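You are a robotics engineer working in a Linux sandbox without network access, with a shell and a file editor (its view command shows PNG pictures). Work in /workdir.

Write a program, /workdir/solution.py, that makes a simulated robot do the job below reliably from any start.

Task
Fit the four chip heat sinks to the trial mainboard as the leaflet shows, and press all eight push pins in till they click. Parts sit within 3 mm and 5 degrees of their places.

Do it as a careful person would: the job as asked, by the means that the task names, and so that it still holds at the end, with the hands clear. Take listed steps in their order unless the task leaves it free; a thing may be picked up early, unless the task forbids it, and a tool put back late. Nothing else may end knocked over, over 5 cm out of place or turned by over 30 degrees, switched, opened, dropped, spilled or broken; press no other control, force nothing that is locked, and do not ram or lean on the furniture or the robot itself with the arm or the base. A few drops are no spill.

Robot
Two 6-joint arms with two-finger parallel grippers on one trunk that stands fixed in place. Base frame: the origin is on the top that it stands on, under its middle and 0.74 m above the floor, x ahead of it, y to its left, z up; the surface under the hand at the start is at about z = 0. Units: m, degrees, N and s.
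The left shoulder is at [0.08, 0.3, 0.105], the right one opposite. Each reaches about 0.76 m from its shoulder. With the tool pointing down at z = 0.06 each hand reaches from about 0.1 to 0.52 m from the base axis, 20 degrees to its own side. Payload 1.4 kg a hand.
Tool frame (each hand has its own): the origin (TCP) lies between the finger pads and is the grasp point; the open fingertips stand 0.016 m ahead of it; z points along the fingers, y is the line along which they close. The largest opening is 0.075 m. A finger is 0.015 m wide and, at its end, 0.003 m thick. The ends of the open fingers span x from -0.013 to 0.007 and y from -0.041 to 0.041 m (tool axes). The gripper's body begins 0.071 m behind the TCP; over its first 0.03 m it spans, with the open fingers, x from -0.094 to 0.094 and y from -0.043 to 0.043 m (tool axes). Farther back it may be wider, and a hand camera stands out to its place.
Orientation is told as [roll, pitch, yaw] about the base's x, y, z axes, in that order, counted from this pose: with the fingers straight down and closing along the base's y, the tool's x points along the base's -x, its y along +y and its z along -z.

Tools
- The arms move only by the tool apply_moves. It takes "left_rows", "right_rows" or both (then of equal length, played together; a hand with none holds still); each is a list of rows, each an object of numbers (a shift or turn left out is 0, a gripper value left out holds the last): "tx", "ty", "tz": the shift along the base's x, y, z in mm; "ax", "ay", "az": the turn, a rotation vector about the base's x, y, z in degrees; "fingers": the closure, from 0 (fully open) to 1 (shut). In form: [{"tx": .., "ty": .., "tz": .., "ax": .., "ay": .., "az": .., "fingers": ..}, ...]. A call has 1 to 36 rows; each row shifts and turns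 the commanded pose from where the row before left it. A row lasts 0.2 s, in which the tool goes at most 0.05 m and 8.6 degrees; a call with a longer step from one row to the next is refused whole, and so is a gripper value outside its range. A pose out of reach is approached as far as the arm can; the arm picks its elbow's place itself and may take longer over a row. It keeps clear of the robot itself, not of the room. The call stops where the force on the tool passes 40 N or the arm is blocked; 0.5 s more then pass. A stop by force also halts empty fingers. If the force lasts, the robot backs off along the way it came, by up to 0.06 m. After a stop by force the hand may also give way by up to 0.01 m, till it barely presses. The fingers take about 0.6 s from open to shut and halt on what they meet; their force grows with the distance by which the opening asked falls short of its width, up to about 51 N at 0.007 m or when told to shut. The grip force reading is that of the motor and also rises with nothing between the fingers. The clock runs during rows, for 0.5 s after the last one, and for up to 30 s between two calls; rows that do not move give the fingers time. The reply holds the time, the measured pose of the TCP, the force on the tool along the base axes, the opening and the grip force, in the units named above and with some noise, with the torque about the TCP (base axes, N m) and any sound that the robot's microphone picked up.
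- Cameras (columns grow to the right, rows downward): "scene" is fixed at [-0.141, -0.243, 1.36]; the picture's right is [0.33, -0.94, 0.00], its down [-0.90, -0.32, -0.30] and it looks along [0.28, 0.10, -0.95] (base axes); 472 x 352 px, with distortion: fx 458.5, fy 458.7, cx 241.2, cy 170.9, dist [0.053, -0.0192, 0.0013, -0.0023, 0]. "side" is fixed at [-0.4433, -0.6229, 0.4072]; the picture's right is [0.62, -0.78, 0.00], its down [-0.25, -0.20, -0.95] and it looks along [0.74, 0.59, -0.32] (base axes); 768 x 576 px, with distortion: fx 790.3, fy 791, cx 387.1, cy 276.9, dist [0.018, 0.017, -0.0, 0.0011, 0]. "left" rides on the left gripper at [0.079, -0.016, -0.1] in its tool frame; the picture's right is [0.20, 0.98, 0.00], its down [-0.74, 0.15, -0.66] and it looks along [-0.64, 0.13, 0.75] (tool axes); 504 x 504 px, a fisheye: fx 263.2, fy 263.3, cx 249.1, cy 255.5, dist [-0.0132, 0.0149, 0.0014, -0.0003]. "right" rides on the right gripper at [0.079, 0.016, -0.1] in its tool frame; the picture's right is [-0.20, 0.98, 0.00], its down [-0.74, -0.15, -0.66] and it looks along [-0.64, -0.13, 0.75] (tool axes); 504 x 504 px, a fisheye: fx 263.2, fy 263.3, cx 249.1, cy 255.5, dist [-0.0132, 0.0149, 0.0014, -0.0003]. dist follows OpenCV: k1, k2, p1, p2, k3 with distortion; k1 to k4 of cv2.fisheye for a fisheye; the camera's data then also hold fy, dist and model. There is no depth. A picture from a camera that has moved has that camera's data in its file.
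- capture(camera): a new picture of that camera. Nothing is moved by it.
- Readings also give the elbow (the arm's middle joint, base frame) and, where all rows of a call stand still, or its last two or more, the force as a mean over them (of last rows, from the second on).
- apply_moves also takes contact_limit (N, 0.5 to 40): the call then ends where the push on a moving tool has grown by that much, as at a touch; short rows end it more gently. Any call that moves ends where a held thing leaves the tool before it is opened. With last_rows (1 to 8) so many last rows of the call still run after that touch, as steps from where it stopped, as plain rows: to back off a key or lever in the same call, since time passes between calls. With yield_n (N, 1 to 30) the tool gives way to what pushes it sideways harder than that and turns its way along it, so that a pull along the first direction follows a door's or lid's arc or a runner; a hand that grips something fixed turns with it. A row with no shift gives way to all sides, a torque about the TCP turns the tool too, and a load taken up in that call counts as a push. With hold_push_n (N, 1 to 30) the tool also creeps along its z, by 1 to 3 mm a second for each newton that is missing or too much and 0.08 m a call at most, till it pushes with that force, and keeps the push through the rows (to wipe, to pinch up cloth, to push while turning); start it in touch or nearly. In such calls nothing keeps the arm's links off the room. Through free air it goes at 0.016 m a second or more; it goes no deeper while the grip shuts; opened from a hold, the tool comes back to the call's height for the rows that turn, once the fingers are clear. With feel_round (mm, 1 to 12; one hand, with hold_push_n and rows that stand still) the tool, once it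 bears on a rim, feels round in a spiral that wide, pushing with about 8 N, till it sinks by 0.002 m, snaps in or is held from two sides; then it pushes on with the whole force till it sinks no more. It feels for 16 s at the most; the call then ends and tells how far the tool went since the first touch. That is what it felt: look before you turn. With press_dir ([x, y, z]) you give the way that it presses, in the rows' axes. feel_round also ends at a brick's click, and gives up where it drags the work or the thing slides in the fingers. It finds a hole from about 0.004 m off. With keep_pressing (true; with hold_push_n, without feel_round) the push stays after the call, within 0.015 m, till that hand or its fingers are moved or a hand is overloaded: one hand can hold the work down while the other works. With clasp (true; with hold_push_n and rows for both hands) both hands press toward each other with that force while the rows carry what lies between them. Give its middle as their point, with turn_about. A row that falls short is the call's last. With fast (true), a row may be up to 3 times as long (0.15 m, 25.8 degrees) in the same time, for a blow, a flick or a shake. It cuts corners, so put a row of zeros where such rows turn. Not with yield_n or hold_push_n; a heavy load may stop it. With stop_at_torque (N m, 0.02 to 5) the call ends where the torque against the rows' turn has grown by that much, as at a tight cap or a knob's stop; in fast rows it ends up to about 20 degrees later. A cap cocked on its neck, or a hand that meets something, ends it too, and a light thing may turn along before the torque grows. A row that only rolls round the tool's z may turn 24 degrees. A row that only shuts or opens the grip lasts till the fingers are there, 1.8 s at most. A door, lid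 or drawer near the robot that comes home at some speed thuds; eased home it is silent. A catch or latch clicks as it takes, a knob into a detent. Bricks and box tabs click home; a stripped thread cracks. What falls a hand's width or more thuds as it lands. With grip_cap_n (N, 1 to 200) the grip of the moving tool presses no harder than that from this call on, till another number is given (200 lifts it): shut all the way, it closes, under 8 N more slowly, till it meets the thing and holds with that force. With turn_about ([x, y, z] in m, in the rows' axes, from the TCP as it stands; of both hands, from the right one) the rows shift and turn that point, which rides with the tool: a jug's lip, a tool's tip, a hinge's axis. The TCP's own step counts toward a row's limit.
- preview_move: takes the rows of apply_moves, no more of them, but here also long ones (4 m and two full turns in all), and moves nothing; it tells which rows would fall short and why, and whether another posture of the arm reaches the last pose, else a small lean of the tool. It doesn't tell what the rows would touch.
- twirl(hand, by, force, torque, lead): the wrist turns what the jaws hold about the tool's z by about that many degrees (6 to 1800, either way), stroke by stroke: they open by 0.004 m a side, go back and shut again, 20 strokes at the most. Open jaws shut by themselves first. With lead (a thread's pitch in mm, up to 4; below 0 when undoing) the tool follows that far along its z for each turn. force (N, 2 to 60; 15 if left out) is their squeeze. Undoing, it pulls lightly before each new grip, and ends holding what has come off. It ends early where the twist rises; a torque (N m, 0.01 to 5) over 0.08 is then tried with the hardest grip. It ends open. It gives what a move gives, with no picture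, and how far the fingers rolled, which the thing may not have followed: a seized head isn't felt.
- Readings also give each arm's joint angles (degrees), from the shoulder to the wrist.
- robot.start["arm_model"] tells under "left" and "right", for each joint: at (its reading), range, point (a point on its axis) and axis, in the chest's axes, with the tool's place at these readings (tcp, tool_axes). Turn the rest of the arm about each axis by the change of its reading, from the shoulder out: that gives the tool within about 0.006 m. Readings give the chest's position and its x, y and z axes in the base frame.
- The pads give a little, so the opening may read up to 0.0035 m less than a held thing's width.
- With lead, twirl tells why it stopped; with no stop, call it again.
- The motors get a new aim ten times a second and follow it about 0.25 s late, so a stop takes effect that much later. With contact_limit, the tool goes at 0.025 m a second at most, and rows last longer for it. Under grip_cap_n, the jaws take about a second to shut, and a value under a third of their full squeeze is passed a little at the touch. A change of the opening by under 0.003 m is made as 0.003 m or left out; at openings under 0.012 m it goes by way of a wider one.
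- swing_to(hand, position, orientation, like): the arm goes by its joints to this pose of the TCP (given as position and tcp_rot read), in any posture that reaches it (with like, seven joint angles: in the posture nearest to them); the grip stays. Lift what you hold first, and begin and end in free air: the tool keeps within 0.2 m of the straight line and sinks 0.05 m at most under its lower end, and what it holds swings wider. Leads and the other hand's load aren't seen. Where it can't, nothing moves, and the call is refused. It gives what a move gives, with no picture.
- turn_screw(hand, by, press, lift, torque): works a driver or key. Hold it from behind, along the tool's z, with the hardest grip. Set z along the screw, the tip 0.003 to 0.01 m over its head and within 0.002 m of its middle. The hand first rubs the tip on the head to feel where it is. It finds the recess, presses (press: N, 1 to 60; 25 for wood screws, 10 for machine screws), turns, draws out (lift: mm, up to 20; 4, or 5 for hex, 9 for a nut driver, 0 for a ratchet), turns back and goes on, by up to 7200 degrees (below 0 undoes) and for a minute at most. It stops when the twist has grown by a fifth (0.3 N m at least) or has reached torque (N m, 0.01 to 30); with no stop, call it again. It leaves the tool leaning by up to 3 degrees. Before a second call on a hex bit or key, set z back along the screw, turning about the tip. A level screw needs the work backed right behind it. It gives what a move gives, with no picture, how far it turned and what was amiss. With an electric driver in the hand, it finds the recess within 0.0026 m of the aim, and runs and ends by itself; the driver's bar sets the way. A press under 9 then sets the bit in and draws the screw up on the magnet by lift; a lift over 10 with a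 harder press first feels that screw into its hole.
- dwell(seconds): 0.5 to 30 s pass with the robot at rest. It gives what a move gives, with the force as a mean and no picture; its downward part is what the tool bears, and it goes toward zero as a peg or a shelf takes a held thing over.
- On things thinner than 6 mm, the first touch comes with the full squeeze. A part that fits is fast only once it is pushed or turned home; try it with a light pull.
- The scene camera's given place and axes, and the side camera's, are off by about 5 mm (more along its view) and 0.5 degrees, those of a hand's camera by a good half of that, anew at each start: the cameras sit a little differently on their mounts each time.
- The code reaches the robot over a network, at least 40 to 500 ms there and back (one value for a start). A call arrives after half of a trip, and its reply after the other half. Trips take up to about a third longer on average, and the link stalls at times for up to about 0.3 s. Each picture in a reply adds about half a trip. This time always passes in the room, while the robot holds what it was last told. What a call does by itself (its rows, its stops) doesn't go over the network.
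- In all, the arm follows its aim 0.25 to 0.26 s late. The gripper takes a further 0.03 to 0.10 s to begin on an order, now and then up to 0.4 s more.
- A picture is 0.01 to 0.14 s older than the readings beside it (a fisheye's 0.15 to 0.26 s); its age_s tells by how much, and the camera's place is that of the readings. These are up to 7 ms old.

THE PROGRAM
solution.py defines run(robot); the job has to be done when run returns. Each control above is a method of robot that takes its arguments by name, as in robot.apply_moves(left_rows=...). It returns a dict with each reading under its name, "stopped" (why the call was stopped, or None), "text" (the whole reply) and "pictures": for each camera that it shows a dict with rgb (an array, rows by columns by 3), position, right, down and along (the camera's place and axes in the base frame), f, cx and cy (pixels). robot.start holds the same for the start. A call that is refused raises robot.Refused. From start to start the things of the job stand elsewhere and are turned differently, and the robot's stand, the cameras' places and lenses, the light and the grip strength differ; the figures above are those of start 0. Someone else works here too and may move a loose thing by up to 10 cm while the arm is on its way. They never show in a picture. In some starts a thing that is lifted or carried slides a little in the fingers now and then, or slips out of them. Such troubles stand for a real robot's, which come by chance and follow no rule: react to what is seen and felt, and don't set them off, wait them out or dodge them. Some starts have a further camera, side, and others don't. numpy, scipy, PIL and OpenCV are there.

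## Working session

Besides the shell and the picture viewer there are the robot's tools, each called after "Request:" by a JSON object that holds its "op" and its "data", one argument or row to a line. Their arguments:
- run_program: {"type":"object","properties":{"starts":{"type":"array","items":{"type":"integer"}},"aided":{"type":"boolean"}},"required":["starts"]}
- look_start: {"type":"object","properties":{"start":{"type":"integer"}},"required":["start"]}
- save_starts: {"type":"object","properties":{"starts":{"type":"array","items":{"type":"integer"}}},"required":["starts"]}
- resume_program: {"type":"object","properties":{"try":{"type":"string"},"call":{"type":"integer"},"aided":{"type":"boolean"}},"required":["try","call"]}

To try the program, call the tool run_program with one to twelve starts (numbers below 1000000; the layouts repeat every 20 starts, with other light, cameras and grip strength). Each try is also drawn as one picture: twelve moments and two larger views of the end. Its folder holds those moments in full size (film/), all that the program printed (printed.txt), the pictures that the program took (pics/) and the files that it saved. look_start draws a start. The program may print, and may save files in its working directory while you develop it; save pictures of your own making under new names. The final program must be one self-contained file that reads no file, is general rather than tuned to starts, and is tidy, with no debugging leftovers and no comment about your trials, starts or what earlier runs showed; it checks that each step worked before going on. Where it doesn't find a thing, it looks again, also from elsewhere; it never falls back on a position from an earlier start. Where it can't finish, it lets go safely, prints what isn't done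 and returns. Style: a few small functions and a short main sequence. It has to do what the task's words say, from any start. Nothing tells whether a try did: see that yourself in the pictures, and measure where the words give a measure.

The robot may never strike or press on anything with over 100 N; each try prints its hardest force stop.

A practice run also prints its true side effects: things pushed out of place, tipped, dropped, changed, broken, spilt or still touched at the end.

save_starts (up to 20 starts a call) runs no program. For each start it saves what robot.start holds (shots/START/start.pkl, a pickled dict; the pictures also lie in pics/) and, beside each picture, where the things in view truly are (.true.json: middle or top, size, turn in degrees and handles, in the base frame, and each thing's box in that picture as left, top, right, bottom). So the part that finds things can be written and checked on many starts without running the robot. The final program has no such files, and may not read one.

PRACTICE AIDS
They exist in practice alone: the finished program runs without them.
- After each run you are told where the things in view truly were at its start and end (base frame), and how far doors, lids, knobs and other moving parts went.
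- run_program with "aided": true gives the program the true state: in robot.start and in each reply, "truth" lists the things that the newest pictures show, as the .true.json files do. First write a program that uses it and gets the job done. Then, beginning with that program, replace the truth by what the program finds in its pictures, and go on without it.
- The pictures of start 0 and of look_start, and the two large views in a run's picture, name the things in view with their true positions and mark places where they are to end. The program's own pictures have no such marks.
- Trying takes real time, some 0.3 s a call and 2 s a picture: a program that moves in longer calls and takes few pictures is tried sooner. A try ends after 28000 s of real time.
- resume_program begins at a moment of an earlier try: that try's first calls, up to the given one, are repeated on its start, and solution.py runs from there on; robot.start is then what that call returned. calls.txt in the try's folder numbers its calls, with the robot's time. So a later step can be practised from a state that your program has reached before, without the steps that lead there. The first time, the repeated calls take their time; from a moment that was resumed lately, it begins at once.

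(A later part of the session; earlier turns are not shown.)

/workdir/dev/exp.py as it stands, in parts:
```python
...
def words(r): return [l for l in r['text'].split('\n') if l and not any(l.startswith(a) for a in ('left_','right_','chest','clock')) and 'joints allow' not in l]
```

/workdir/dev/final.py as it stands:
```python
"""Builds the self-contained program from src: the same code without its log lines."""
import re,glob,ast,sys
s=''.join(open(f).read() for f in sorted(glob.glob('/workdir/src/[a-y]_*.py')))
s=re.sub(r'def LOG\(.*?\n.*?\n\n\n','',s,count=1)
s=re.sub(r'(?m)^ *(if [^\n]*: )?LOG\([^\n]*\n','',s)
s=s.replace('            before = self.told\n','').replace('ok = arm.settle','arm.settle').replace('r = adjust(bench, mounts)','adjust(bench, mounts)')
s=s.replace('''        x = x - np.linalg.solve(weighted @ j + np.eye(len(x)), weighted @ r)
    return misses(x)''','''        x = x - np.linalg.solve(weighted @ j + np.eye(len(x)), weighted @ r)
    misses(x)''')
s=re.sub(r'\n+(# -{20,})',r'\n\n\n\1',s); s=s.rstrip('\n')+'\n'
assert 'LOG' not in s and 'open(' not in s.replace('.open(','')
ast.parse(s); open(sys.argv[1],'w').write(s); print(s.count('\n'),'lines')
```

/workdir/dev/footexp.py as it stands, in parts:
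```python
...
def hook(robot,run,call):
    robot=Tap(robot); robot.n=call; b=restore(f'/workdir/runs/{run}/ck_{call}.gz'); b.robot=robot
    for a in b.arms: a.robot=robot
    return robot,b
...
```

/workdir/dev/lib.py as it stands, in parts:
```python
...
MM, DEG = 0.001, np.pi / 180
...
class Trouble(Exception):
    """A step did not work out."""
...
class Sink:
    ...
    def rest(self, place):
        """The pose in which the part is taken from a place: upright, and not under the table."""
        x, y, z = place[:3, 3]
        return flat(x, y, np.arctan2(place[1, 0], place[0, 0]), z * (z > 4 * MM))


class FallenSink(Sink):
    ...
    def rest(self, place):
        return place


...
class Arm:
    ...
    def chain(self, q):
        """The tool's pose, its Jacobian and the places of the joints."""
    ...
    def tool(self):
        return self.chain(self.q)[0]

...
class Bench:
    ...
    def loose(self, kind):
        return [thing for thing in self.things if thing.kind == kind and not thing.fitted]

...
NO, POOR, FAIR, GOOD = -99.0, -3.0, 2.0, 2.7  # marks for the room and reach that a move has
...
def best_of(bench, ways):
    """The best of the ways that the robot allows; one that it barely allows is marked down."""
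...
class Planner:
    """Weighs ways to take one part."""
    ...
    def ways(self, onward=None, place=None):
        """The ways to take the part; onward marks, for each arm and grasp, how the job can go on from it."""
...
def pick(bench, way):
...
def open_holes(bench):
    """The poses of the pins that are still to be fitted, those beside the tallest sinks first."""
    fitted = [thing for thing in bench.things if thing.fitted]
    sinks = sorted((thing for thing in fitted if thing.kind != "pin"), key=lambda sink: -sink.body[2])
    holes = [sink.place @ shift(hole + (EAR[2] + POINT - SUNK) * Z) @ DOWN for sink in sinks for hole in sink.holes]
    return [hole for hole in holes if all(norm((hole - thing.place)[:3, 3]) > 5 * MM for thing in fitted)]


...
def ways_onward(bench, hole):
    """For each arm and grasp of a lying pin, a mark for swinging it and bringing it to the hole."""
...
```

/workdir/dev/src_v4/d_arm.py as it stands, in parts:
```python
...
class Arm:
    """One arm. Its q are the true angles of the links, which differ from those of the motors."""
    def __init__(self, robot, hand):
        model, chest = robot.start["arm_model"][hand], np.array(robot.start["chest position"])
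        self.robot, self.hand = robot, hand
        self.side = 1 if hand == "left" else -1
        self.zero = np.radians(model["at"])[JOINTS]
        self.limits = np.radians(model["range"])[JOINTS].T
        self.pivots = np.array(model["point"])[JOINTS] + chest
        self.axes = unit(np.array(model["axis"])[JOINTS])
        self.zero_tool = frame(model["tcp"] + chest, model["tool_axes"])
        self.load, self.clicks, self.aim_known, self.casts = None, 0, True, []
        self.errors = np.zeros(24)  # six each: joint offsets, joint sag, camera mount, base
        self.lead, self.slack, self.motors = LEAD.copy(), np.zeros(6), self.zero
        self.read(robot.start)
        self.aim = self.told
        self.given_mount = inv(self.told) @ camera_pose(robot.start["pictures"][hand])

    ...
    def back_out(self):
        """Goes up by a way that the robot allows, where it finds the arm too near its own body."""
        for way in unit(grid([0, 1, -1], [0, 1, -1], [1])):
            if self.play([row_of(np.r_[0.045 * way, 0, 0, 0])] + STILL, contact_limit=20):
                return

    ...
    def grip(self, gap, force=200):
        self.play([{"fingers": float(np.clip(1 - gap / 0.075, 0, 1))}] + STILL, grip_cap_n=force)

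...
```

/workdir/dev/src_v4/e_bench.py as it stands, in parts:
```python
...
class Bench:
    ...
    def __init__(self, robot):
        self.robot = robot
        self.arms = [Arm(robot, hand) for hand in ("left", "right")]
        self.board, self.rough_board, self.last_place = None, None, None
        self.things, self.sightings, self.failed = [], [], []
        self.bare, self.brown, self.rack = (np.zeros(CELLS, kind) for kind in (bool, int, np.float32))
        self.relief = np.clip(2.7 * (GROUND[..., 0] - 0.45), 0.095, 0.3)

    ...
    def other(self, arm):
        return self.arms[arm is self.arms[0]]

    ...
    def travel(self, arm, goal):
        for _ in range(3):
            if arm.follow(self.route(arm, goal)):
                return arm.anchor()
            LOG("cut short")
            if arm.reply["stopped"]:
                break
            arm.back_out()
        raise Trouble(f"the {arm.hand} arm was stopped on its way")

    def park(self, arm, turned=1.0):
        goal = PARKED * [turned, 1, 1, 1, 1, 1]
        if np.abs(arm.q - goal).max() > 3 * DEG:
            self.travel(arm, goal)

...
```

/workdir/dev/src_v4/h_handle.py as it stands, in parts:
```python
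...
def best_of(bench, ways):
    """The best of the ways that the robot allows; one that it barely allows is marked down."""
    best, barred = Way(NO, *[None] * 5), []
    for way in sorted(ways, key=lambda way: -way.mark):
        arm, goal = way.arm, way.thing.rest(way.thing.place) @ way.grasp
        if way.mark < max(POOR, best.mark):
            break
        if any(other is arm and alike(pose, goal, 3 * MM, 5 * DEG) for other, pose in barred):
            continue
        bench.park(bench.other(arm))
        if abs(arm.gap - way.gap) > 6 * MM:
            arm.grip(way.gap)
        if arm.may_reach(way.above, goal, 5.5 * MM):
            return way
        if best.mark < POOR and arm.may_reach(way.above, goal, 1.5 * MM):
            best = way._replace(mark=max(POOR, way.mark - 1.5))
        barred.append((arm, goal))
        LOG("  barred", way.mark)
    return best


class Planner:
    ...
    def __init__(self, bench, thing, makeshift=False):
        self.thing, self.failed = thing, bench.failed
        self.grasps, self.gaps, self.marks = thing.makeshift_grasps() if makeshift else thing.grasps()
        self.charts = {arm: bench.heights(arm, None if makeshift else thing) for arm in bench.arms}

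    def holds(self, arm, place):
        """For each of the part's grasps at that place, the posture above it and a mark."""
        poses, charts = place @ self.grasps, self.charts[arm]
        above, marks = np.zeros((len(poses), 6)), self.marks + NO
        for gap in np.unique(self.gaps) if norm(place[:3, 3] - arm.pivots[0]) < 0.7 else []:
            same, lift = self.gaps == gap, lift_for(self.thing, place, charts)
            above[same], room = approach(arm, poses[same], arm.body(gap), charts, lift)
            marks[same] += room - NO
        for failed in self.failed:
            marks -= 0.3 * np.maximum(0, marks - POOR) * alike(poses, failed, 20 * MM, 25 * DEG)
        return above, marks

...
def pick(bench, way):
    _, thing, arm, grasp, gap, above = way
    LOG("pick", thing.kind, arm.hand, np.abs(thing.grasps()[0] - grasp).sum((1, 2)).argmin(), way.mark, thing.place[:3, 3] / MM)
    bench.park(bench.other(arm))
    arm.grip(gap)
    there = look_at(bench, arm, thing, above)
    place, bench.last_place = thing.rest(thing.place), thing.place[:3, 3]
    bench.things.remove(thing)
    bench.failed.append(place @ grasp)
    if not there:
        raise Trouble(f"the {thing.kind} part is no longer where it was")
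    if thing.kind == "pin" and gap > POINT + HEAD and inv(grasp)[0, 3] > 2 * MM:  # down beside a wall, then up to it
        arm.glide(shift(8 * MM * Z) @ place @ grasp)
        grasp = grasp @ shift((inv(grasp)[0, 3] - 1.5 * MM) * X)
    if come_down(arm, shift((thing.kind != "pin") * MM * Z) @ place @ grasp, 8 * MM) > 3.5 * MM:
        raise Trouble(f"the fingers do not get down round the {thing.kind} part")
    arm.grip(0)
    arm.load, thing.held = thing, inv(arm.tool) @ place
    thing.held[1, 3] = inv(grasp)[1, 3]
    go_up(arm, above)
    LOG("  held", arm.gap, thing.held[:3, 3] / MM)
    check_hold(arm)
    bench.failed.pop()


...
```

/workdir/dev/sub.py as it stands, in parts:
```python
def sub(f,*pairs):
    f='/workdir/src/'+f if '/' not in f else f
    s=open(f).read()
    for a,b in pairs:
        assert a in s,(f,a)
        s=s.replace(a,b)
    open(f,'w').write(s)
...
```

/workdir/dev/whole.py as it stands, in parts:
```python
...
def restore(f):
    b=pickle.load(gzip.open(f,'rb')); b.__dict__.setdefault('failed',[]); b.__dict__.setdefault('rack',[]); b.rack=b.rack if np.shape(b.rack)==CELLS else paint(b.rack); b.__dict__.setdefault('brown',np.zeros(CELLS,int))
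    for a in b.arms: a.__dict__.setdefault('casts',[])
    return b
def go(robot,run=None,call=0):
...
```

```bash
cd /workdir && cat src/c_shapes.py | sed -n 1,262p | grep -n -A32 -E "^class Pin" ; grep -n -B1 -A22 "def grasps" src/c_shapes.py | sed -n 1,90p
```

```text
178:class Pin:
179-    """A push pin. Its frame lies in the middle of its head, with z toward its point."""
180-    kind, fitted, sure, play = "pin", False, 0.72, np.r_[[3 * MM] * 3, [10 * DEG] * 3]
181-    widths, lies = np.array([10 * MM, HEAD + POINT]), 5.2 * MM
182-    parts = [box(z * MM * Z, np.array(size) * MM)
183-             for z, size in ((-4.5, [9, 9, 9]), (4.5, [7, 7, 12]), (16.5, [3, 3, 11]))]
184-
185-    def __init__(self, place=None):
186-        self.place = place
187-
188-    def edges(self, view, place, white=TINTS["pin"]):
189-        eye = eye_of(view, place)
190-        side = unit(np.cross(Z, eye))
191-        outline = (-4, 5, 4, 5, 5), (18, 1.6, 24.5, 1.6, 5), (24.5, 1.6, 27, 0.7, 1)  # head, shaft and point
192-        rows = [edge(MM * (a * Z + s * ra * side), MM * (b * Z + s * rb * side), s * side, white, n)
193-                for s in (1, -1) for a, ra, b, rb, n in outline]
194-        rim = circle(-HEAD * Z, 5 * MM, white, 24)
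195-        rim = rim[rim[:, 6:9] @ unit(eye * [1, 1, 0]) * np.sign(eye[2]) > 0.4]
196-        rim[:, 6:9] -= Z
197-        return np.vstack(rows + [rim, edge(0.027 * Z - 0.3 * MM * side, 0.027 * Z + 0.3 * MM * side, Z, white, 2)])
198-
199-    def held_edges(self, view, place):
200-        """In the fingers' shade the pin is not bright, but it is still less blue than the table."""
201-        pale, eye = [0.9, 0, -0.9], eye_of(view, place) - 16 * MM * Z
202-        rows = self.edges(view, place, pale)[[*range(5, 11), *range(16, 22), *range(-11, 0)]]
203-        rows[-2:, 2] = POINT - MM
204-        washer = circle(16 * MM * Z, 3.7 * MM, pale, 24)
205-        facing = washer[:, 6:9] @ unit(eye * [1, 1, 0]) * -np.sign(eye[2])
206-        washer[:, 6:9] += Z
207-        return np.vstack([rows] + 2 * [washer[(facing > 0.3) & (facing < 0.83)]])
208-
209-    def marks(self):
210-        head = np.array([[1, 0, 0.5], [1, 0, -0.5], [-1, 0, 0.5], [-1, 0, -0.5], [0, 0, -1.1], [0, 0, 1.1]]) * MM
121-
122:    def grasps(self):
123-        """Tool poses in the part's own frame, with the opening for each and a mark for its hold."""
124-        tilts = np.radians([-38, -30, -20, -10, 0, 10, 20, 30, 38])
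125-        yaw, tilt, aside, spare = grid(np.radians([0, 90, 180, 270]), tilts, [0, -8, 8], [7, 14]).T
126-        height = 5 + 4 * np.abs(tilt) + 3 * (tilt < -35 * DEG)
127-        tips = spin(np.outer(yaw, Z)) @ shift(np.c_[aside, 0 * yaw, height] * MM) @ spin(np.outer(-tilt, Y))
128-        over_ears = np.abs(np.cos(yaw)) > 0.5
129-        marks = -np.abs(tilt) - 0.3 * over_ears - 0.8 * (spare < 9) - 0.6 * (aside != 0)
130-        return tips @ DOWN @ shift(-TIP * Z), self.body[1 * over_ears] + spare * MM, marks
131-
132-    def makeshift_grasps(self):
133-        """The same, leaning or askew: good enough for taking the part out of a corner."""
134-        yaw, tilt, lean, skew, aside, spare = grid(np.radians([0, 90, 180, 270]), np.linspace(-36, 36, 7) * DEG,
135-                                                   np.linspace(-14, 14, 5) * DEG, np.linspace(-30, 30, 5) * DEG,
136-                                                   [-0.25, 0, 0.25], [12 * MM, 22 * MM]).T
137-        width, length = np.where(np.abs(np.cos(yaw)) > 0.5, self.body[1::-1, None], self.body[:2, None])
138-        gaps = np.minimum(width + spare, 0.075)
139-        rise = np.abs(lean) * (gaps / 2 + 3 * MM)  # for the lower fingertip to stay off the table
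140-        tips = spin(np.outer(yaw, Z)) @ shift(np.c_[aside * length, 0 * yaw, rise + (0.5 + 7 * np.abs(tilt)) * MM])
141-        tips = tips @ spin(np.outer(skew, Z)) @ spin(np.outer(lean, X)) @ spin(np.outer(-tilt, Y))
142-        hold = self.body[2] - rise - np.abs(lean) * width / 2  # how far the upper one comes down the side
143-        marks = [-0.5, -2, -1.5, -1] @ np.abs([tilt, lean, skew, aside]) + np.minimum(0, hold / MM - 6)
144-        return tips @ DOWN @ shift(-TIP * Z), gaps, marks
--
217-
218:    def grasps(self):
219-        """Tool poses in the part's own frame, with the opening for each and a mark for its hold."""
220-        angle, roll, depth, gap = grid(np.radians([-115, -100, -85, -70, -55, 45, 55, 70, 85, 100, 115]),
221-                                       np.radians([-36, -24, -12, 0, 12, 24, 36]), [0, 1.2, 2.4], [15, 20]).T
222-        turns = spin(np.outer(roll + np.pi * (angle < 0), Z)) @ spin(np.outer(-angle, Y))
223-        marks = -np.abs(roll) - 0.7 * np.abs(np.abs(angle) - 80 * DEG) - 0.4 * depth - 0.6 * (gap < 18)
224-        across = turns @ shift(np.outer(depth, -MM * Z) - PINCH), gap * MM, marks
225-        return tuple(map(np.concatenate, zip(across, self.grasps_by_ends(), self.grasps_upright())))
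226-
227:    def grasps_by_ends(self):
228-        """The same for a pin with no room at its sides; it lies with its point lower than its head."""
229-        leans = np.radians([-30, -20, -10, -4, 0, 4, 10, 20, 30])
230-        way, level, lean, aside, depth = grid([-1, 1], np.radians([0, 6]), leans, [-4, 0, 3, 9], [1.2, 2.4]).T
231-        turns = spin(np.outer(level, Y)) @ spin(np.outer(lean, Z)) @ spin(np.outer(way, 90 * DEG * X))
232-        turns = turns @ spin(-90 * DEG * Y)
233-        poses = shift((POINT - HEAD) / 2 * Z) @ turns @ shift(-np.c_[aside, 0 * way, depth] * MM - PINCH)
234-        return poses, 0 * way + HEAD + POINT + 8 * MM, -1.5 - np.abs(lean) - 0.1 * np.abs(aside) - 0.4 * depth
235-
236:    def grasps_upright(self):
237-        """The same for a pin that stands in a hole."""
238-        heading = np.arange(0, 360, 15) * DEG
239-        return spin(np.outer(heading, Z)) @ spin(-SLANT * Y) @ shift(-PINCH), 0 * heading + 20 * MM, 0 * heading
240-
241-    def makeshift_grasps(self):
242-        """The same, askew or by the spring: good enough for taking the part out of a corner."""
243-        tilt, lean, skew, flip, along, gaps = grid(np.linspace(-36, 36, 7) * DEG, np.linspace(-24, 24, 5) * DEG,
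244-                                                   np.linspace(-40, 40, 5) * DEG, [0, np.pi],
245-                                                   np.array([0, 6, 13, 19]) * MM, np.array([16, 23, 31]) * MM).T
246-        turns = spin(np.outer(lean, Z)) @ spin(np.outer(tilt, Y)) @ spin(np.outer(skew + flip, X)) @ spin(-90 * DEG * Y)
247-        poses = shift(np.outer(along, Z)) @ turns @ shift(-1.2 * MM * Z - PINCH)
248-        return poses, gaps, [-0.5, -1, -1] @ np.abs([tilt, lean, skew])
249-
250-    def lying(self):
251-        """The pose in which the held part is laid on the table, but for its place and heading."""
252-        x, y, z = self.held[2, :3]
253-        pitch = min(85 * DEG, np.arccos(z) + 35 * DEG)
254-        return shift(max(self.lies, 0.03 * np.cos(pitch)) * Z) @ spin((np.pi - pitch) * Y) @ spin(-np.arctan2(y, x) * Z)
255-
256-    def rest(self, place):
257-        """The pose in which the part is taken from a place: with its x upward, and not under the table."""
258-        if head_up(place):
```

```bash
cd /workdir && cat dev/tap.py | head -60; cat > dev/mastexp.py <<'E'
from footexp import *
def left(robot):
    robot,b=hook(robot,'099_start137',783); f=open('exp.txt','w'); t=b.loose('pin')[0]; a=b.arms[0]
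    print(len(b.loose('pin')),t.place[:3,3],file=f)
    on=ways_onward(b,open_holes(b)[0])
    for name,ws in (('direct',Planner(b,t).ways(on)),('relay',Planner(b,t).ways())):
        for arm in b.arms:
            m=[w.mark for w in ws if w.arm is arm]; print(name,arm.hand,len(m),np.round(sorted(m)[-5:],2),file=f)
    w=best_of(b,[w for w in Planner(b,t).ways() if w.arm is a]); print(w.mark,file=f)
    if w.mark<POOR: return
    print('above',(w.above/DEG).round(),a.chain(w.above)[0].round(3),file=f)
    play=a.play
    def told(rows,**o):
        ok=play(rows,**o); print(len(rows),ok,(a.q/DEG).round(),a.tool[:3,3].round(3),[l[:400] for l in words(a.reply)],file=f,flush=True); return ok
    a.play=told
    try: pick(b,w); print('picked',file=f)
    except Trouble as e: print(e,file=f)
E
cat > solution.py <<'E'
import sys; sys.path.insert(0,'/workdir/dev')
import mastexp
def run(robot): mastexp.left(robot)
E
```

```text
import pickle, time, numpy as np
np.set_printoptions(precision=2,suppress=True,linewidth=170)
class Tap:
    """Wraps the robot; keeps the truth and counts calls."""
    def __init__(s,robot):
        s.robot=robot; s.start=robot.start; s.Refused=robot.Refused; s.n=0; s.truth=[]; s.log=open('tap.txt','w'); s.t0=time.time()
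        s.note(robot.start)
    def note(s,r):
        t=r.get('truth')
        if t is not None:
            s.last=t['things'] if isinstance(t,dict) else t; s.truth.append((s.n,s.last))
    def __getattr__(s,name):
        def call(**k):
            r=getattr(s.robot,name)(**k); s.n+=1; s.note(r)
            extra=[l for l in r.get('text','').split('\n') if l and not any(l.startswith(a) for a in ('left_','right_','chest','clock')) and 'joints allow' not in l]
            h='left' if 'left_rows' in k else 'right'
            print(s.n,name,{a:(len(b) if a.endswith('rows') and isinstance(b,list) else b) for a,b in k.items()},r.get('stopped'),r.get(h+'_position'),r.get(h+'_force'),r.get(h+'_finger_gap'),r.get(h+'_grasp_force'),extra if name!='capture' else '',file=s.log,flush=True)
            return r
        return call
def dump(name,bench,**more):
    for k in more.values():
        if isinstance(k,list):
            for v in k:
                if hasattr(v,'open'): v.open=np.packbits(v.open,axis=1)
    keep=[bench.robot]+[a.robot for a in bench.arms]
    bench.robot=None
    for a in bench.arms: a.robot=None
    vs=[v for k in more.values() if isinstance(k,list) for v in k if hasattr(v,'rgb')]; rg=[v.rgb for v in vs]
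    for v in vs: v.rgb=None
    for v,_,_ in bench.sightings: v.rgb=v.rgb
    pickle.dump(dict(bench=bench,**more),open(name,'wb'))
    for v,r in zip(vs,rg): v.rgb=r; v.open=np.unpackbits(v.open,axis=1,count=r.shape[1])
    bench.robot=keep[0]
    for a in bench.arms: a.robot=keep[0]
def load(name):
    import cv2
    d=pickle.load(open(name,'rb'))
    for k in d.values():
        if isinstance(k,list):
            for v in k:
                if hasattr(v,'rgb'): v.rgb=cv2.GaussianBlur(v.lens['rgb'].astype(np.float32),(0,0),0.6); v.open=np.unpackbits(v.open,axis=1,count=v.rgb.shape[1])
    return d
```

Request:
{"op": "resume_program", "data": {
  "try": "099_start137",
  "call": 783,
  "aided": true
}}

```text
start 137: the program ran to its end; ended at 1587 s after 107 calls; force stops 0; side effects: none; picture: runs/100_start137/film.png
truly, at the start (base frame, m): chip heat sink middle [0.124, 0.049, 0.013], turned 100.0 degrees; chip heat sink middle [0.4, 0.175, 0.009], turned 167.0 degrees; chip heat sink middle [0.194, 0.194, 0.012], turned -48.0 degrees; chip heat sink middle [0.341, 0.312, 0.008], turned 121.0 degrees; push pin middle [0.361, -0.176, 0.004], turned -171.0 degrees; push pin middle [0.448, -0.068, 0.004], turned -108.0 degrees; push pin middle [0.358, -0.307, 0.004], turned 123.0 degrees; push pin middle [0.313, -0.03, 0.015], turned 24.0 degrees; push pin middle [0.415, -0.176, 0.004], turned -7.0 degrees; push pin middle [0.051, -0.147, 0.004], turned -169.0 degrees; push pin middle [0.356, -0.027, 0.018], turned -137.0 degrees; push pin middle [0.175, -0.174, 0.004], turned -12.0 degrees; carton middle [0.43, -0.505, 0.045], turned 0.0 degrees; carton middle [0.43, 0.525, 0.045], turned 0.0 degrees; trial mainboard leaflet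 middle [0.578, 0.003, 0.133], turned -90.0 degrees
truly, at the end (base frame, m): chip heat sink middle [0.35, 0.058, 0.026], turned 90.0 degrees; chip heat sink middle [0.352, -0.06, 0.022], turned 90.0 degrees; chip heat sink middle [0.268, 0.064, 0.025], turned -90.0 degrees; chip heat sink middle [0.27, -0.054, 0.021], turned 90.0 degrees; push pin middle [0.359, 0.02, 0.021], turned -104.0 degrees; push pin middle [0.27, -0.012, 0.021], turned 105.0 degrees; push pin middle [0.356, -0.027, 0.021], turned 173.0 degrees; push pin middle [0.27, 0.033, 0.021], turned 143.0 degrees; push pin middle [0.348, -0.093, 0.021], turned 178.0 degrees; push pin middle [0.051, -0.147, 0.004], turned -169.0 degrees; push pin middle [0.341, 0.096, 0.021], turned 127.0 degrees; push pin middle [0.266, 0.095, 0.021], turned -171.0 degrees; carton middle [0.43, -0.505, 0.045], turned 0.0 degrees
```

```bash
cd /workdir && cp dev/final_v4.py solution.py; cat runs/100_start137/exp.txt | cut -c1-600; grep preview runs/100_start137/tap.txt | cut -c1-420 | awk 'NR%12==1' | head -12
```

```text
1 [ 0.05 -0.14  0.01]
direct left 0 []
direct right 7 [-2.24 -2.17 -1.79  1.38  1.43]
relay left 296 [1.66 1.72 1.72 1.72 1.72]
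relay right 266 [1.   1.06 1.15 1.19 1.33]
0.21999999999999886
above [86. 31. 83. 55. 88. 88.] [[-1.   -0.03  0.01  0.05]
 [-0.03  0.98 -0.19 -0.15]
 [ 0.   -0.19 -0.98  0.05]
 [ 0.    0.    0.    1.  ]]
2 True [ 51.   6. 114.  34.  69. -34.] [ 0.26 -0.    0.07] []
26 True [86. 31. 84. 55. 88. 88.] [ 0.05 -0.15  0.05] []
6 False [86. 33. 82. 55. 88. 84.] [ 0.04 -0.15  0.04] ["left hand out of reach, approached as far as the arm can: row 3 (row 3: the arm would meet the robot's body; short by 0.007 m and 3.0 degrees)"]
the left arm cannot go straight there
785 preview_move {'left_rows': 15} None None None None None ["left hand would fall short: row 12, 14, 15 (row 12: the arm would meet the robot's body; short by 0.035 m and 0.0 degrees; no clear posture reaches the last pose from here)"]
799 preview_move {'left_rows': 15} None None None None None ["left hand would fall short: row 12, 14, 15 (row 12: the arm would meet the robot's body; short by 0.028 m and 0.0 degrees; no clear posture reaches the last pose from here)"]
811 preview_move {'left_rows': 15} None None None None None ["left hand would fall short: row 12, 15 (row 12: the arm would meet the robot's body; short by 0.006 m and 0.0 degrees; no clear posture reaches the last pose from here)"]
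823 preview_move {'left_rows': 15} None None None None None ["left hand would fall short: row 11, 12, 15 (row 11: the arm would meet the robot's body; short by 0.012 m and 4.0 degrees; no clear posture reaches the last pose from here)"]
835 preview_move {'left_rows': 15} None None None None None ["left hand would fall short: row 12, 13, 14, 15 (row 12: the arm would meet the robot's body; short by 0.022 m and 0.0 degrees; no clear posture reaches the last pose from here)"]
847 preview_move {'left_rows': 15} None None None None None ["left hand would fall short: row 11, 12, 15 (row 11: the arm would meet the robot's body; short by 0.005 m and 2.0 degrees; no clear posture reaches the last pose from here)"]
859 preview_move {'left_rows': 15} None None None None None ["left hand would fall short: row 12, 14, 15 (row 12: the arm would meet the robot's body; short by 0.033 m and 1.0 degrees; no clear posture reaches the last pose from here)"]
871 preview_move {'left_rows': 15} None None None None None ["left hand would fall short: row 11, 12, 15 (row 11: the arm would meet the robot's body; short by 0.012 m and 3.0 degrees; no clear posture reaches the last pose from here)"]
883 preview_move {'left_rows': 15} None None None None None ["left hand would fall short: row 12, 15 (row 12: the arm would meet the robot's body; short by 0.035 m and 0.0 degrees; no clear posture reaches the last pose from here)"]
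```

```bash
cd /workdir && grep -n "failed" src/*.py && cat > /tmp/e.py <<'E'
import sys; sys.path.insert(0,'/workdir/dev')
from sub import *
sub('src/d_arm.py',('''        self.load, self.clicks, self.aim_known, self.casts = None, 0, True, []
''','''        self.load, self.clicks, self.aim_known, self.casts, self.failed_grasps = None, 0, True, [], []
'''))
sub('src/e_bench.py',('''        self.things, self.sightings, self.failed = [], [], []
''','''        self.things, self.sightings = [], []
'''),('''            if arm.reply["stopped"]:
                break
            arm.back_out()
        raise Trouble(f"the {arm.hand} arm was stopped on its way")
''','''            if arm.reply["stopped"]:
                raise Trouble(arm.reply["stopped"])
            arm.back_out()
        raise Trouble(f"the robot does not let the {arm.hand} arm go that way")
'''))
sub('src/h_handle.py',('''        self.thing, self.failed = thing, bench.failed
''','''        self.thing = thing
'''),('''        for failed in self.failed:
''','''        for failed in arm.failed_grasps:
'''),('''    bench.park(bench.other(arm))
    arm.grip(gap)
    there''','''    arm.failed_grasps.append(thing.rest(thing.place) @ grasp)  # until the part is held
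    bench.park(bench.other(arm))
    arm.grip(gap)
    there'''),('''    bench.failed.append(place @ grasp)
''',''),('''    bench.failed.pop()
''','''    arm.failed_grasps.pop()
'''))
E
cat dev/sub.py; python /tmp/e.py && ./build.sh && grep -n "failed" src/*.py
sed -i "s/for a in b.arms: a.__dict__.setdefault('casts',\[\])/for a in b.arms: a.__dict__.setdefault('casts',[]); a.__dict__.setdefault('failed_grasps',[])/" dev/whole.py
cat >> dev/mastexp.py <<'E'
def strict(robot):
    may=Arm.may_reach
    Arm.may_reach=lambda a,above,goal,spare: spare<3*MM and may(a,above,goal,spare)
    pk=lib.pick
    def once(b,w):
        pk(b,w); Arm.may_reach=may
    lib.pick=once
    whole.go(robot,'099_start137',783)
E
cat > solution.py <<'E'
import sys; sys.path.insert(0,'/workdir/dev')
import mastexp
def run(robot): mastexp.strict(robot)
E
```

```text
src/e_bench.py:76:        self.things, self.sightings, self.failed = [], [], []
src/h_handle.py:58:        self.thing, self.failed = thing, bench.failed
src/h_handle.py:70:        for failed in self.failed:
src/h_handle.py:71:            marks -= 0.3 * np.maximum(0, marks - POOR) * alike(poses, failed, 20 * MM, 25 * DEG)
src/h_handle.py:214:    bench.failed.append(place @ grasp)
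src/h_handle.py:228:    bench.failed.pop()
def sub(f,*pairs):
    f='/workdir/src/'+f if '/' not in f else f
    s=open(f).read()
    for a,b in pairs:
        assert a in s,(f,a)
        s=s.replace(a,b)
    open(f,'w').write(s)
def span(f,a,b,new):
    f='/workdir/src/'+f if '/' not in f else f
    s=open(f).read(); i=s.index(a); j=s.index(b,i+1) if b else len(s)
    open(f,'w').write(s[:i]+new+s[j:])
src/d_arm.py:29:        self.load, self.clicks, self.aim_known, self.casts, self.failed_grasps = None, 0, True, [], []
src/h_handle.py:70:        for failed in arm.failed_grasps:
src/h_handle.py:71:            marks -= 0.3 * np.maximum(0, marks - POOR) * alike(poses, failed, 20 * MM, 25 * DEG)
src/h_handle.py:209:    arm.failed_grasps.append(thing.rest(thing.place) @ grasp)  # until the part is held
src/h_handle.py:228:    arm.failed_grasps.pop()
```

Request:
{"op": "resume_program", "data": {
  "try": "099_start137",
  "call": 783,
  "aided": true
}}

```text
start 137: the program ran to its end; ended at 1761 s after 118 calls; force stops 0; side effects: none; picture: runs/101_start137/film.png
truly, at the start (base frame, m): chip heat sink middle [0.124, 0.049, 0.013], turned 100.0 degrees; chip heat sink middle [0.4, 0.175, 0.009], turned 167.0 degrees; chip heat sink middle [0.194, 0.194, 0.012], turned -48.0 degrees; chip heat sink middle [0.341, 0.312, 0.008], turned 121.0 degrees; push pin middle [0.361, -0.176, 0.004], turned -171.0 degrees; push pin middle [0.448, -0.068, 0.004], turned -108.0 degrees; push pin middle [0.358, -0.307, 0.004], turned 123.0 degrees; push pin middle [0.313, -0.03, 0.015], turned 24.0 degrees; push pin middle [0.415, -0.176, 0.004], turned -7.0 degrees; push pin middle [0.051, -0.147, 0.004], turned -169.0 degrees; push pin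 middle [0.356, -0.027, 0.018], turned -137.0 degrees; push pin middle [0.175, -0.174, 0.004], turned -12.0 degrees; carton middle [0.43, -0.505, 0.045], turned 0.0 degrees; carton middle [0.43, 0.525, 0.045], turned 0.0 degrees; trial mainboard leaflet middle [0.578, 0.003, 0.133], turned -90.0 degrees
truly, at the end (base frame, m): chip heat sink middle [0.35, 0.058, 0.026], turned 90.0 degrees; chip heat sink middle [0.352, -0.06, 0.022], turned 90.0 degrees; chip heat sink middle [0.268, 0.064, 0.025], turned -90.0 degrees; chip heat sink middle [0.27, -0.054, 0.021], turned 90.0 degrees; push pin middle [0.359, 0.02, 0.021], turned -104.0 degrees; push pin middle [0.27, -0.012, 0.021], turned 105.0 degrees; push pin middle [0.356, -0.027, 0.021], turned 173.0 degrees; push pin middle [0.27, 0.033, 0.021], turned 143.0 degrees; push pin middle [0.348, -0.093, 0.021], turned 178.0 degrees; push pin middle [0.27, -0.096, 0.021], turned -105.0 degrees; push pin middle [0.341, 0.096, 0.021], turned 127.0 degrees; push pin middle [0.266, 0.095, 0.021], turned -171.0 degrees; carton middle [0.43, 0.525, 0.045], turned 0.0 degrees; carton middle [0.43, -0.505, 0.045], turned 0.0 degrees; carton middle [0.43, 0.755, 0.045], turned 0.0 degrees
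1 troubles; All four sinks are seated and all eight pins have clicked.
```

```bash
cd /workdir && cp dev/final_v4.py solution.py; grep -v barred runs/101_start137/log.txt | cut -c1-130 | head -50; grep -c barred runs/101_start137/log.txt
```

```text
== clear_board call 783 cpu 1
== fit_sink black call 783 cpu 1
== fit_sink gold call 783 cpu 1
== fit_sink blue call 783 cpu 1
== fit_sink silver call 783 cpu 1
== fit_pin call 783 cpu 1
pick pin left 568 0.22 [  48.   -139.67    6.69]
cut short
anchor False [ 2.   0.5 -0.1 -0.  -0.1  0.2]
  spot 0.909 0.886 [ -1.98   0.98  -0.7    0.34  -0.06 -11.85]
TROUBLE the left arm cannot go straight there
== stand_back call 802 cpu 3
search ['pin'] [ 0.05 -0.14  0.01]
found pin 0.924 [  46.88 -138.81    4.77] [-0.11 -0.98 -0.17]
== clear_board call 811 cpu 7
== fit_sink black call 811 cpu 7
== fit_sink gold call 811 cpu 7
== fit_sink blue call 811 cpu 7
== fit_sink silver call 811 cpu 7
== fit_pin call 811 cpu 7
pick pin right 721 -1.77 [  46.88 -138.81    4.77]
  spot 1.0 0.833 [-1.48  2.12 -1.49 -2.42  1.5  -0.35]
  down [ 0.17 -0.37 -0.39] [0.6, 0.6, 4.7]
  held 0.03 [ -2.51 -11.44  11.78]
set down 3.531 [135.   70.    5.2]
  down [ 0.11  0.2  -0.58] [-0.4, 0.9, 2.9]
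pick pin right 354 3.531 [135.05  69.95   4.75]
  spot 1.0 0.602 [-0.61 -0.38 -0.47  8.71 -3.46  1.43]
  down [-0.24  0.41 -0.28] [-0.3, -0.2, 3.2]
  held 0.008 [-2.72  0.   10.94]
  swing 84.868 [-1.09  3.01 -4.43]
  in hand 0.966 [ 1.53 -0.09  1.88  0.1  -9.24 -0.06]
  pin 0 23.757 [-2.09 -0.09 12.46]
insert 3.7 [-40. -96.] [ 39.44  -3.09 119.62  48.74  70.96 -48.12]
  board 0.928 [0.17 1.19 0.4  0.15 0.04 0.1 ]
  lined True [ 0.11 -0.31 13.74]
  press [ 0.22 -0.57  7.35] [1.7, 1.8, 4.6] 0 [ 0.21 -0.38  0.07]
  press [-0.44 -1.15  4.5 ] [0.1, -0.9, 9.3] 0 [-0.04 -0.11  0.03]
  press [-0.84 -1.56  2.83] [2.1, -0.5, 13.0] 0 [-0.45 -0.02  0.14]
  press [-1.92 -3.04 -1.62] [0.2, 1.4, 15.1] 1 [-0.85  0.31  0.07]
== stand_back call 898 cpu 12
171
```

```bash
cd /workdir && python dev/final.py solution.py && cp solution.py dev/final_v5.py && rm -rf dev/src_v5 && cp -r src dev/src_v5 && awk 'length>120' solution.py && python dev/unused.py solution.py; diff dev/final_v4.py solution.py
```

```text
1872 lines
unused def run
board_edges unused {'view', 'place'}
finger_edges unused {'place'}
524c524
<         self.load, self.clicks, self.aim_known, self.casts = None, 0, True, []
---
>         self.load, self.clicks, self.aim_known, self.casts, self.failed_grasps = None, 0, True, [], []
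813c813
<         self.things, self.sightings, self.failed = [], [], []
---
>         self.things, self.sightings = [], []
895c895
<                 break
---
>                 raise Trouble(arm.reply["stopped"])
897c897
<         raise Trouble(f"the {arm.hand} arm was stopped on its way")
---
>         raise Trouble(f"the robot does not let the {arm.hand} arm go that way")
1364c1364
<         self.thing, self.failed = thing, bench.failed
---
>         self.thing = thing
1376c1376
<         for failed in self.failed:
---
>         for failed in arm.failed_grasps:
1509a1510
>     arm.failed_grasps.append(thing.rest(thing.place) @ grasp)  # until the part is held
1515d1515
<     bench.failed.append(place @ grasp)
1528c1528
<     bench.failed.pop()
---
>     arm.failed_grasps.pop()
```

Request:
{"op": "run_program", "data": {
  "starts": [157,142,143,144,145,177]
}}

```text
start 157: the program ran to its end; ended at 1682 s after 891 calls; force stops 0; side effects: none; picture: runs/102_start157/film.png
truly, at the start (base frame, m): chip heat sink middle [0.124, 0.049, 0.013], turned 100.0 degrees; chip heat sink middle [0.4, 0.175, 0.009], turned 167.0 degrees; chip heat sink middle [0.194, 0.194, 0.012], turned -48.0 degrees; chip heat sink middle [0.341, 0.312, 0.008], turned 121.0 degrees; push pin middle [0.361, -0.176, 0.004], turned -171.0 degrees; push pin middle [0.448, -0.068, 0.004], turned -108.0 degrees; push pin middle [0.358, -0.307, 0.004], turned 123.0 degrees; push pin middle [0.313, -0.03, 0.015], turned 24.0 degrees; push pin middle [0.415, -0.176, 0.004], turned -7.0 degrees; push pin middle [0.051, -0.147, 0.004], turned -169.0 degrees; push pin middle [0.356, -0.027, 0.018], turned -137.0 degrees; push pin middle [0.175, -0.174, 0.004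], turned -12.0 degrees; carton middle [0.43, -0.505, 0.045], turned 0.0 degrees; carton middle [0.43, 0.525, 0.045], turned 0.0 degrees; trial mainboard leaflet middle [0.578, 0.003, 0.133], turned -90.0 degrees
truly, at the end (base frame, m): chip heat sink middle [0.35, 0.058, 0.026], turned 90.0 degrees; chip heat sink middle [0.352, -0.06, 0.022], turned 90.0 degrees; chip heat sink middle [0.268, 0.064, 0.025], turned -90.0 degrees; chip heat sink middle [0.27, -0.054, 0.021], turned 90.0 degrees; push pin middle [0.359, 0.02, 0.021], turned -115.0 degrees; push pin middle [0.27, -0.096, 0.021], turned -149.0 degrees; push pin middle [0.266, 0.095, 0.021], turned 158.0 degrees; push pin middle [0.27, 0.033, 0.021], turned 172.0 degrees; push pin middle [0.27, -0.012, 0.021], turned 77.0 degrees; push pin middle [0.348, -0.093, 0.021], turned -143.0 degrees; push pin middle [0.341, 0.096, 0.021], turned 136.0 degrees; push pin middle [0.356, -0.027, 0.021], turned 149.0 degrees; carton middle [0.43, 0.525, 0.045], turned 0.0 degrees; carton middle [0.43, -0.505, 0.045], turned 0.0 degrees; carton middle [0.43, 0.755, 0.045], turned 0.0 degrees; fin pack middle [0.235, 0.975, 0.01], turned -90.0 degrees
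All four sinks are seated and all eight pins have clicked.

start 142: the program ran to its end; ended at 1478 s after 753 calls; force stops 0; side effects: none; picture: runs/102_start142/film.png
truly, at the start (base frame, m): chip heat sink middle [0.389, 0.137, 0.013], turned 66.0 degrees; chip heat sink middle [0.271, 0.219, 0.009], turned 3.0 degrees; chip heat sink middle [0.422, 0.31, 0.012], turned 154.0 degrees; chip heat sink middle [0.206, 0.365, 0.008], turned -26.0 degrees; push pin middle [0.221, -0.058, 0.004], turned -165.0 degrees; push pin middle [0.491, -0.116, 0.004], turned -42.0 degrees; push pin middle [0.243, -0.311, 0.004], turned 78.0 degrees; push pin middle [0.174, -0.078, 0.004], turned -120.0 degrees; push pin middle [0.497, -0.222, 0.004], turned -24.0 degrees; push pin middle [0.473, -0.308, 0.004], turned -35.0 degrees; push pin middle [0.425, -0.235, 0.004], turned 14.0 degrees; push pin middle [0.296, -0.337, 0.004], turned 58.0 degrees; carton middle [0.48, 0.475, 0.045], turned 0.0 degrees; carton middle [0.48, -0.555, 0.045], turned 0.0 degrees; trial mainboard leaflet middle [0.627, -0.054, 0.133], turned -88.0 degrees; carton middle [0.48, 0.705, 0.045], turned 0.0 degrees
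truly, at the end (base frame, m): chip heat sink middle [0.4, 0.008, 0.026], turned 90.0 degrees; chip heat sink middle [0.402, -0.11, 0.022], turned -90.0 degrees; chip heat sink middle [0.318, 0.014, 0.025], turned 90.0 degrees; chip heat sink middle [0.32, -0.104, 0.021], turned -90.0 degrees; push pin middle [0.409, -0.03, 0.021], turned -157.0 degrees; push pin middle [0.32, -0.146, 0.021], turned -67.0 degrees; push pin middle [0.406, -0.077, 0.021], turned -179.0 degrees; push pin middle [0.316, 0.045, 0.021], turned 149.0 degrees; push pin middle [0.32, -0.017, 0.021], turned -82.0 degrees; push pin middle [0.32, -0.062, 0.021], turned 180.0 degrees; push pin middle [0.391, 0.046, 0.021], turned -173.0 degrees; push pin middle [0.398, -0.143, 0.021], turned -45.0 degrees; carton middle [0.48, 0.475, 0.045], turned 0.0 degrees; carton middle [0.48, 0.705, 0.045], turned 0.0 degrees; carton middle [0.48, -0.555, 0.045], turned 0.0 degrees
All four sinks are seated and all eight pins have clicked.

start 143: the program ran to its end; ended at 1520 s after 871 calls; force stops 0; side effects: none; picture: runs/102_start143/film.png
truly, at the start (base frame, m): chip heat sink middle [0.152, -0.056, 0.013], turned 92.0 degrees; chip heat sink middle [0.329, 0.072, 0.009], turned 19.0 degrees; chip heat sink middle [0.31, 0.209, 0.012], turned -163.0 degrees; chip heat sink middle [0.172, 0.107, 0.008], turned 49.0 degrees; push pin middle [0.145, -0.315, 0.004], turned -17.0 degrees; push pin middle [0.341, -0.267, 0.004], turned 100.0 degrees; push pin middle [0.439, -0.276, 0.004], turned 4.0 degrees; push pin middle [0.343, -0.11, 0.015], turned -36.0 degrees; push pin middle [0.359, -0.325, 0.004], turned -175.0 degrees; push pin middle [0.132, -0.198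, 0.004], turned -152.0 degrees; push pin middle [0.165, -0.409, 0.004], turned -67.0 degrees; push pin middle [0.16, -0.242, 0.004], turned -105.0 degrees; carton middle [0.43, 0.425, 0.045], turned 0.0 degrees; trial mainboard leaflet middle [0.576, -0.072, 0.133], turned -92.0 degrees; carton middle [0.43, -0.605, 0.045], turned 0.0 degrees; carton middle [0.43, 0.655, 0.045], turned 0.0 degrees
truly, at the end (base frame, m): chip heat sink middle [0.35, -0.042, 0.026], turned 90.0 degrees; chip heat sink middle [0.352, -0.16, 0.022], turned -90.0 degrees; chip heat sink middle [0.268, -0.036, 0.025], turned 90.0 degrees; chip heat sink middle [0.27, -0.154, 0.021], turned 90.0 degrees; push pin middle [0.27, -0.112, 0.021], turned 119.0 degrees; push pin middle [0.356, -0.127, 0.021], turned -170.0 degrees; push pin middle [0.266, -0.005, 0.021], turned 155.0 degrees; push pin middle [0.341, -0.004, 0.021], turned 16.0 degrees; push pin middle [0.359, -0.08, 0.021], turned -105.0 degrees; push pin middle [0.27, -0.067, 0.021], turned -157.0 degrees; push pin middle [0.348, -0.193, 0.021], turned -45.0 degrees; push pin middle [0.27, -0.196, 0.021], turned -83.0 degrees; carton middle [0.43, -0.605, 0.045], turned 0.0 degrees; carton middle [0.43, 0.655, 0.045], turned 0.0 degrees; carton middle [0.43, 0.425, 0.045], turned 0.0 degrees
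All four sinks are seated and all eight pins have clicked.

start 144: the program ran to its end; ended at 1778 s after 1006 calls; force stops 0; side effects: none; picture: runs/102_start144/film.png
truly, at the start (base frame, m): chip heat sink middle [0.288, 0.386, 0.013], turned 11.0 degrees; chip heat sink middle [0.459, 0.434, 0.009], turned 40.0 degrees; chip heat sink middle [0.121, 0.43, 0.012], turned 137.0 degrees; chip heat sink middle [0.145, 0.236, 0.008], turned -101.0 degrees; push pin middle [0.299, -0.193, 0.005], turned -110.0 degrees; push pin middle [0.359, -0.085, 0.004], turned -16.0 degrees; push pin middle [0.118, -0.095, 0.004], turned -105.0 degrees; push pin middle [0.292, 0.012, 0.01], turned -97.0 degrees; push pin middle [0.432, 0.038, 0.004], turned -136.0 degrees; push pin middle [0.129, 0.103, 0.004], turned -31.0 degrees; push pin middle [0.099, 0.019, 0.004], turned -144.0 degrees; push pin middle [0.145, 0.033, 0.004], turned 53.0 degrees; carton middle [0.43, -0.355, 0.045], turned 0.0 degrees; trial mainboard leaflet middle [0.563, 0.06, 0.133], turned -91.0 degrees; carton middle [0.43, 0.675, 0.045], turned 0.0 degrees; carton middle [0.557, -0.45, 0.51], turned -90.0 degrees
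truly, at the end (base frame, m): chip heat sink middle [0.35, 0.208, 0.026], turned -90.0 degrees; chip heat sink middle [0.352, 0.09, 0.022], turned -90.0 degrees; chip heat sink middle [0.268, 0.214, 0.025], turned 90.0 degrees; chip heat sink middle [0.27, 0.096, 0.021], turned 90.0 degrees; push pin middle [0.27, 0.138, 0.021], turned -67.0 degrees; push pin middle [0.27, 0.183, 0.021], turned -75.0 degrees; push pin middle [0.356, 0.123, 0.021], turned -106.0 degrees; push pin middle [0.27, 0.054, 0.021], turned 165.0 degrees; push pin middle [0.348, 0.057, 0.021], turned -8.0 degrees; push pin middle [0.266, 0.245, 0.021], turned -16.0 degrees; push pin middle [0.359, 0.17, 0.021], turned -158.0 degrees; push pin middle [0.341, 0.246, 0.021], turned 74.0 degrees; carton middle [0.43, 0.675, 0.045], turned 0.0 degrees; carton middle [0.43, -0.355, 0.045], turned 0.0 degrees
Trouble: no pin part is in sight that can be taken as it is needed
All four sinks are seated and all eight pins have clicked.

start 145: the program ran to its end; ended at 1765 s after 891 calls; force stops 0; side effects: none; picture: runs/102_start145/film.png
truly, at the start (base frame, m): chip heat sink middle [0.463, 0.314, 0.013], turned -93.0 degrees; chip heat sink middle [0.143, 0.298, 0.009], turned -86.0 degrees; chip heat sink middle [0.171, 0.19, 0.012], turned 5.0 degrees; chip heat sink middle [0.336, 0.291, 0.008], turned 175.0 degrees; push pin middle [0.192, 0.072, 0.004], turned -168.0 degrees; push pin middle [0.257, -0.114, 0.004], turned -158.0 degrees; push pin middle [0.491, -0.099, 0.004], turned -17.0 degrees; push pin middle [0.431, -0.159, 0.004], turned -86.0 degrees; push pin middle [0.46, 0.185, 0.011], turned 92.0 degrees; push pin middle [0.269, -0.178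, 0.004], turned -64.0 degrees; push pin middle [0.138, -0.109, 0.004], turned 6.0 degrees; push pin middle [0.482, 0.012, 0.004], turned 98.0 degrees; carton middle [0.48, -0.405, 0.045], turned 0.0 degrees; trial mainboard leaflet middle [0.625, 0.194, 0.133], turned -91.0 degrees; carton middle [0.48, 0.625, 0.045], turned 0.0 degrees
truly, at the end (base frame, m): chip heat sink middle [0.4, 0.158, 0.026], turned 90.0 degrees; chip heat sink middle [0.402, 0.04, 0.022], turned -90.0 degrees; chip heat sink middle [0.318, 0.164, 0.025], turned 90.0 degrees; chip heat sink middle [0.32, 0.046, 0.021], turned 91.0 degrees; push pin middle [0.32, 0.133, 0.021], turned -44.0 degrees; push pin middle [0.409, 0.12, 0.021], turned -107.0 degrees; push pin middle [0.32, 0.004, 0.021], turned 98.0 degrees; push pin middle [0.32, 0.088, 0.021], turned 157.0 degrees; push pin middle [0.316, 0.195, 0.021], turned 74.0 degrees; push pin middle [0.406, 0.073, 0.021], turned -45.0 degrees; push pin middle [0.398, 0.007, 0.021], turned -84.0 degrees; carton middle [0.48, 0.625, 0.045], turned 0.0 degrees; carton middle [0.48, -0.405, 0.045], turned 0.0 degrees
All four sinks are seated and all eight pins have clicked.

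start 177: the program ran to its end; ended at 1868 s after 892 calls; force stops 1, the hardest at 40 N; side effects: none; picture: runs/102_start177/film.png
truly, at the start (base frame, m): chip heat sink middle [0.124, 0.049, 0.013], turned 100.0 degrees; chip heat sink middle [0.4, 0.175, 0.009], turned 167.0 degrees; chip heat sink middle [0.194, 0.194, 0.012], turned -48.0 degrees; chip heat sink middle [0.341, 0.312, 0.008], turned 121.0 degrees; push pin middle [0.361, -0.176, 0.004], turned -171.0 degrees; push pin middle [0.448, -0.068, 0.004], turned -108.0 degrees; push pin middle [0.358, -0.307, 0.004], turned 123.0 degrees; push pin middle [0.313, -0.03, 0.015], turned 24.0 degrees; push pin middle [0.415, -0.176, 0.004], turned -7.0 degrees; push pin middle [0.051, -0.147, 0.004], turned -169.0 degrees; push pin middle [0.356, -0.027, 0.018], turned -137.0 degrees; push pin middle [0.175, -0.174, 0.004], turned -12.0 degrees; carton middle [0.43, -0.505, 0.045], turned 0.0 degrees; carton middle [0.43, 0.525, 0.045], turned 0.0 degrees; trial mainboard leaflet middle [0.578, 0.003, 0.133], turned -90.0 degrees
truly, at the end (base frame, m): chip heat sink middle [0.35, 0.058, 0.026], turned 90.0 degrees; chip heat sink middle [0.352, -0.06, 0.022], turned 90.0 degrees; chip heat sink middle [0.268, 0.064, 0.025], turned -90.0 degrees; chip heat sink middle [0.27, -0.054, 0.021], turned 90.0 degrees; push pin middle [0.359, 0.02, 0.021], turned -105.0 degrees; push pin middle [0.356, -0.027, 0.021], turned 165.0 degrees; push pin middle [0.27, 0.033, 0.021], turned 145.0 degrees; push pin middle [0.348, -0.093, 0.021], turned -180.0 degrees; push pin middle [0.27, -0.096, 0.021], turned -84.0 degrees; push pin middle [0.341, 0.096, 0.021], turned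 105.0 degrees; carton middle [0.43, 0.525, 0.045], turned 0.0 degrees; carton middle [0.43, -0.505, 0.045], turned 0.0 degrees; carton middle [0.43, 0.755, 0.045], turned 0.0 degrees; fin pack middle [0.235, 0.975, 0.01], turned -90.0 degrees
All four sinks are seated and all eight pins have clicked.
```

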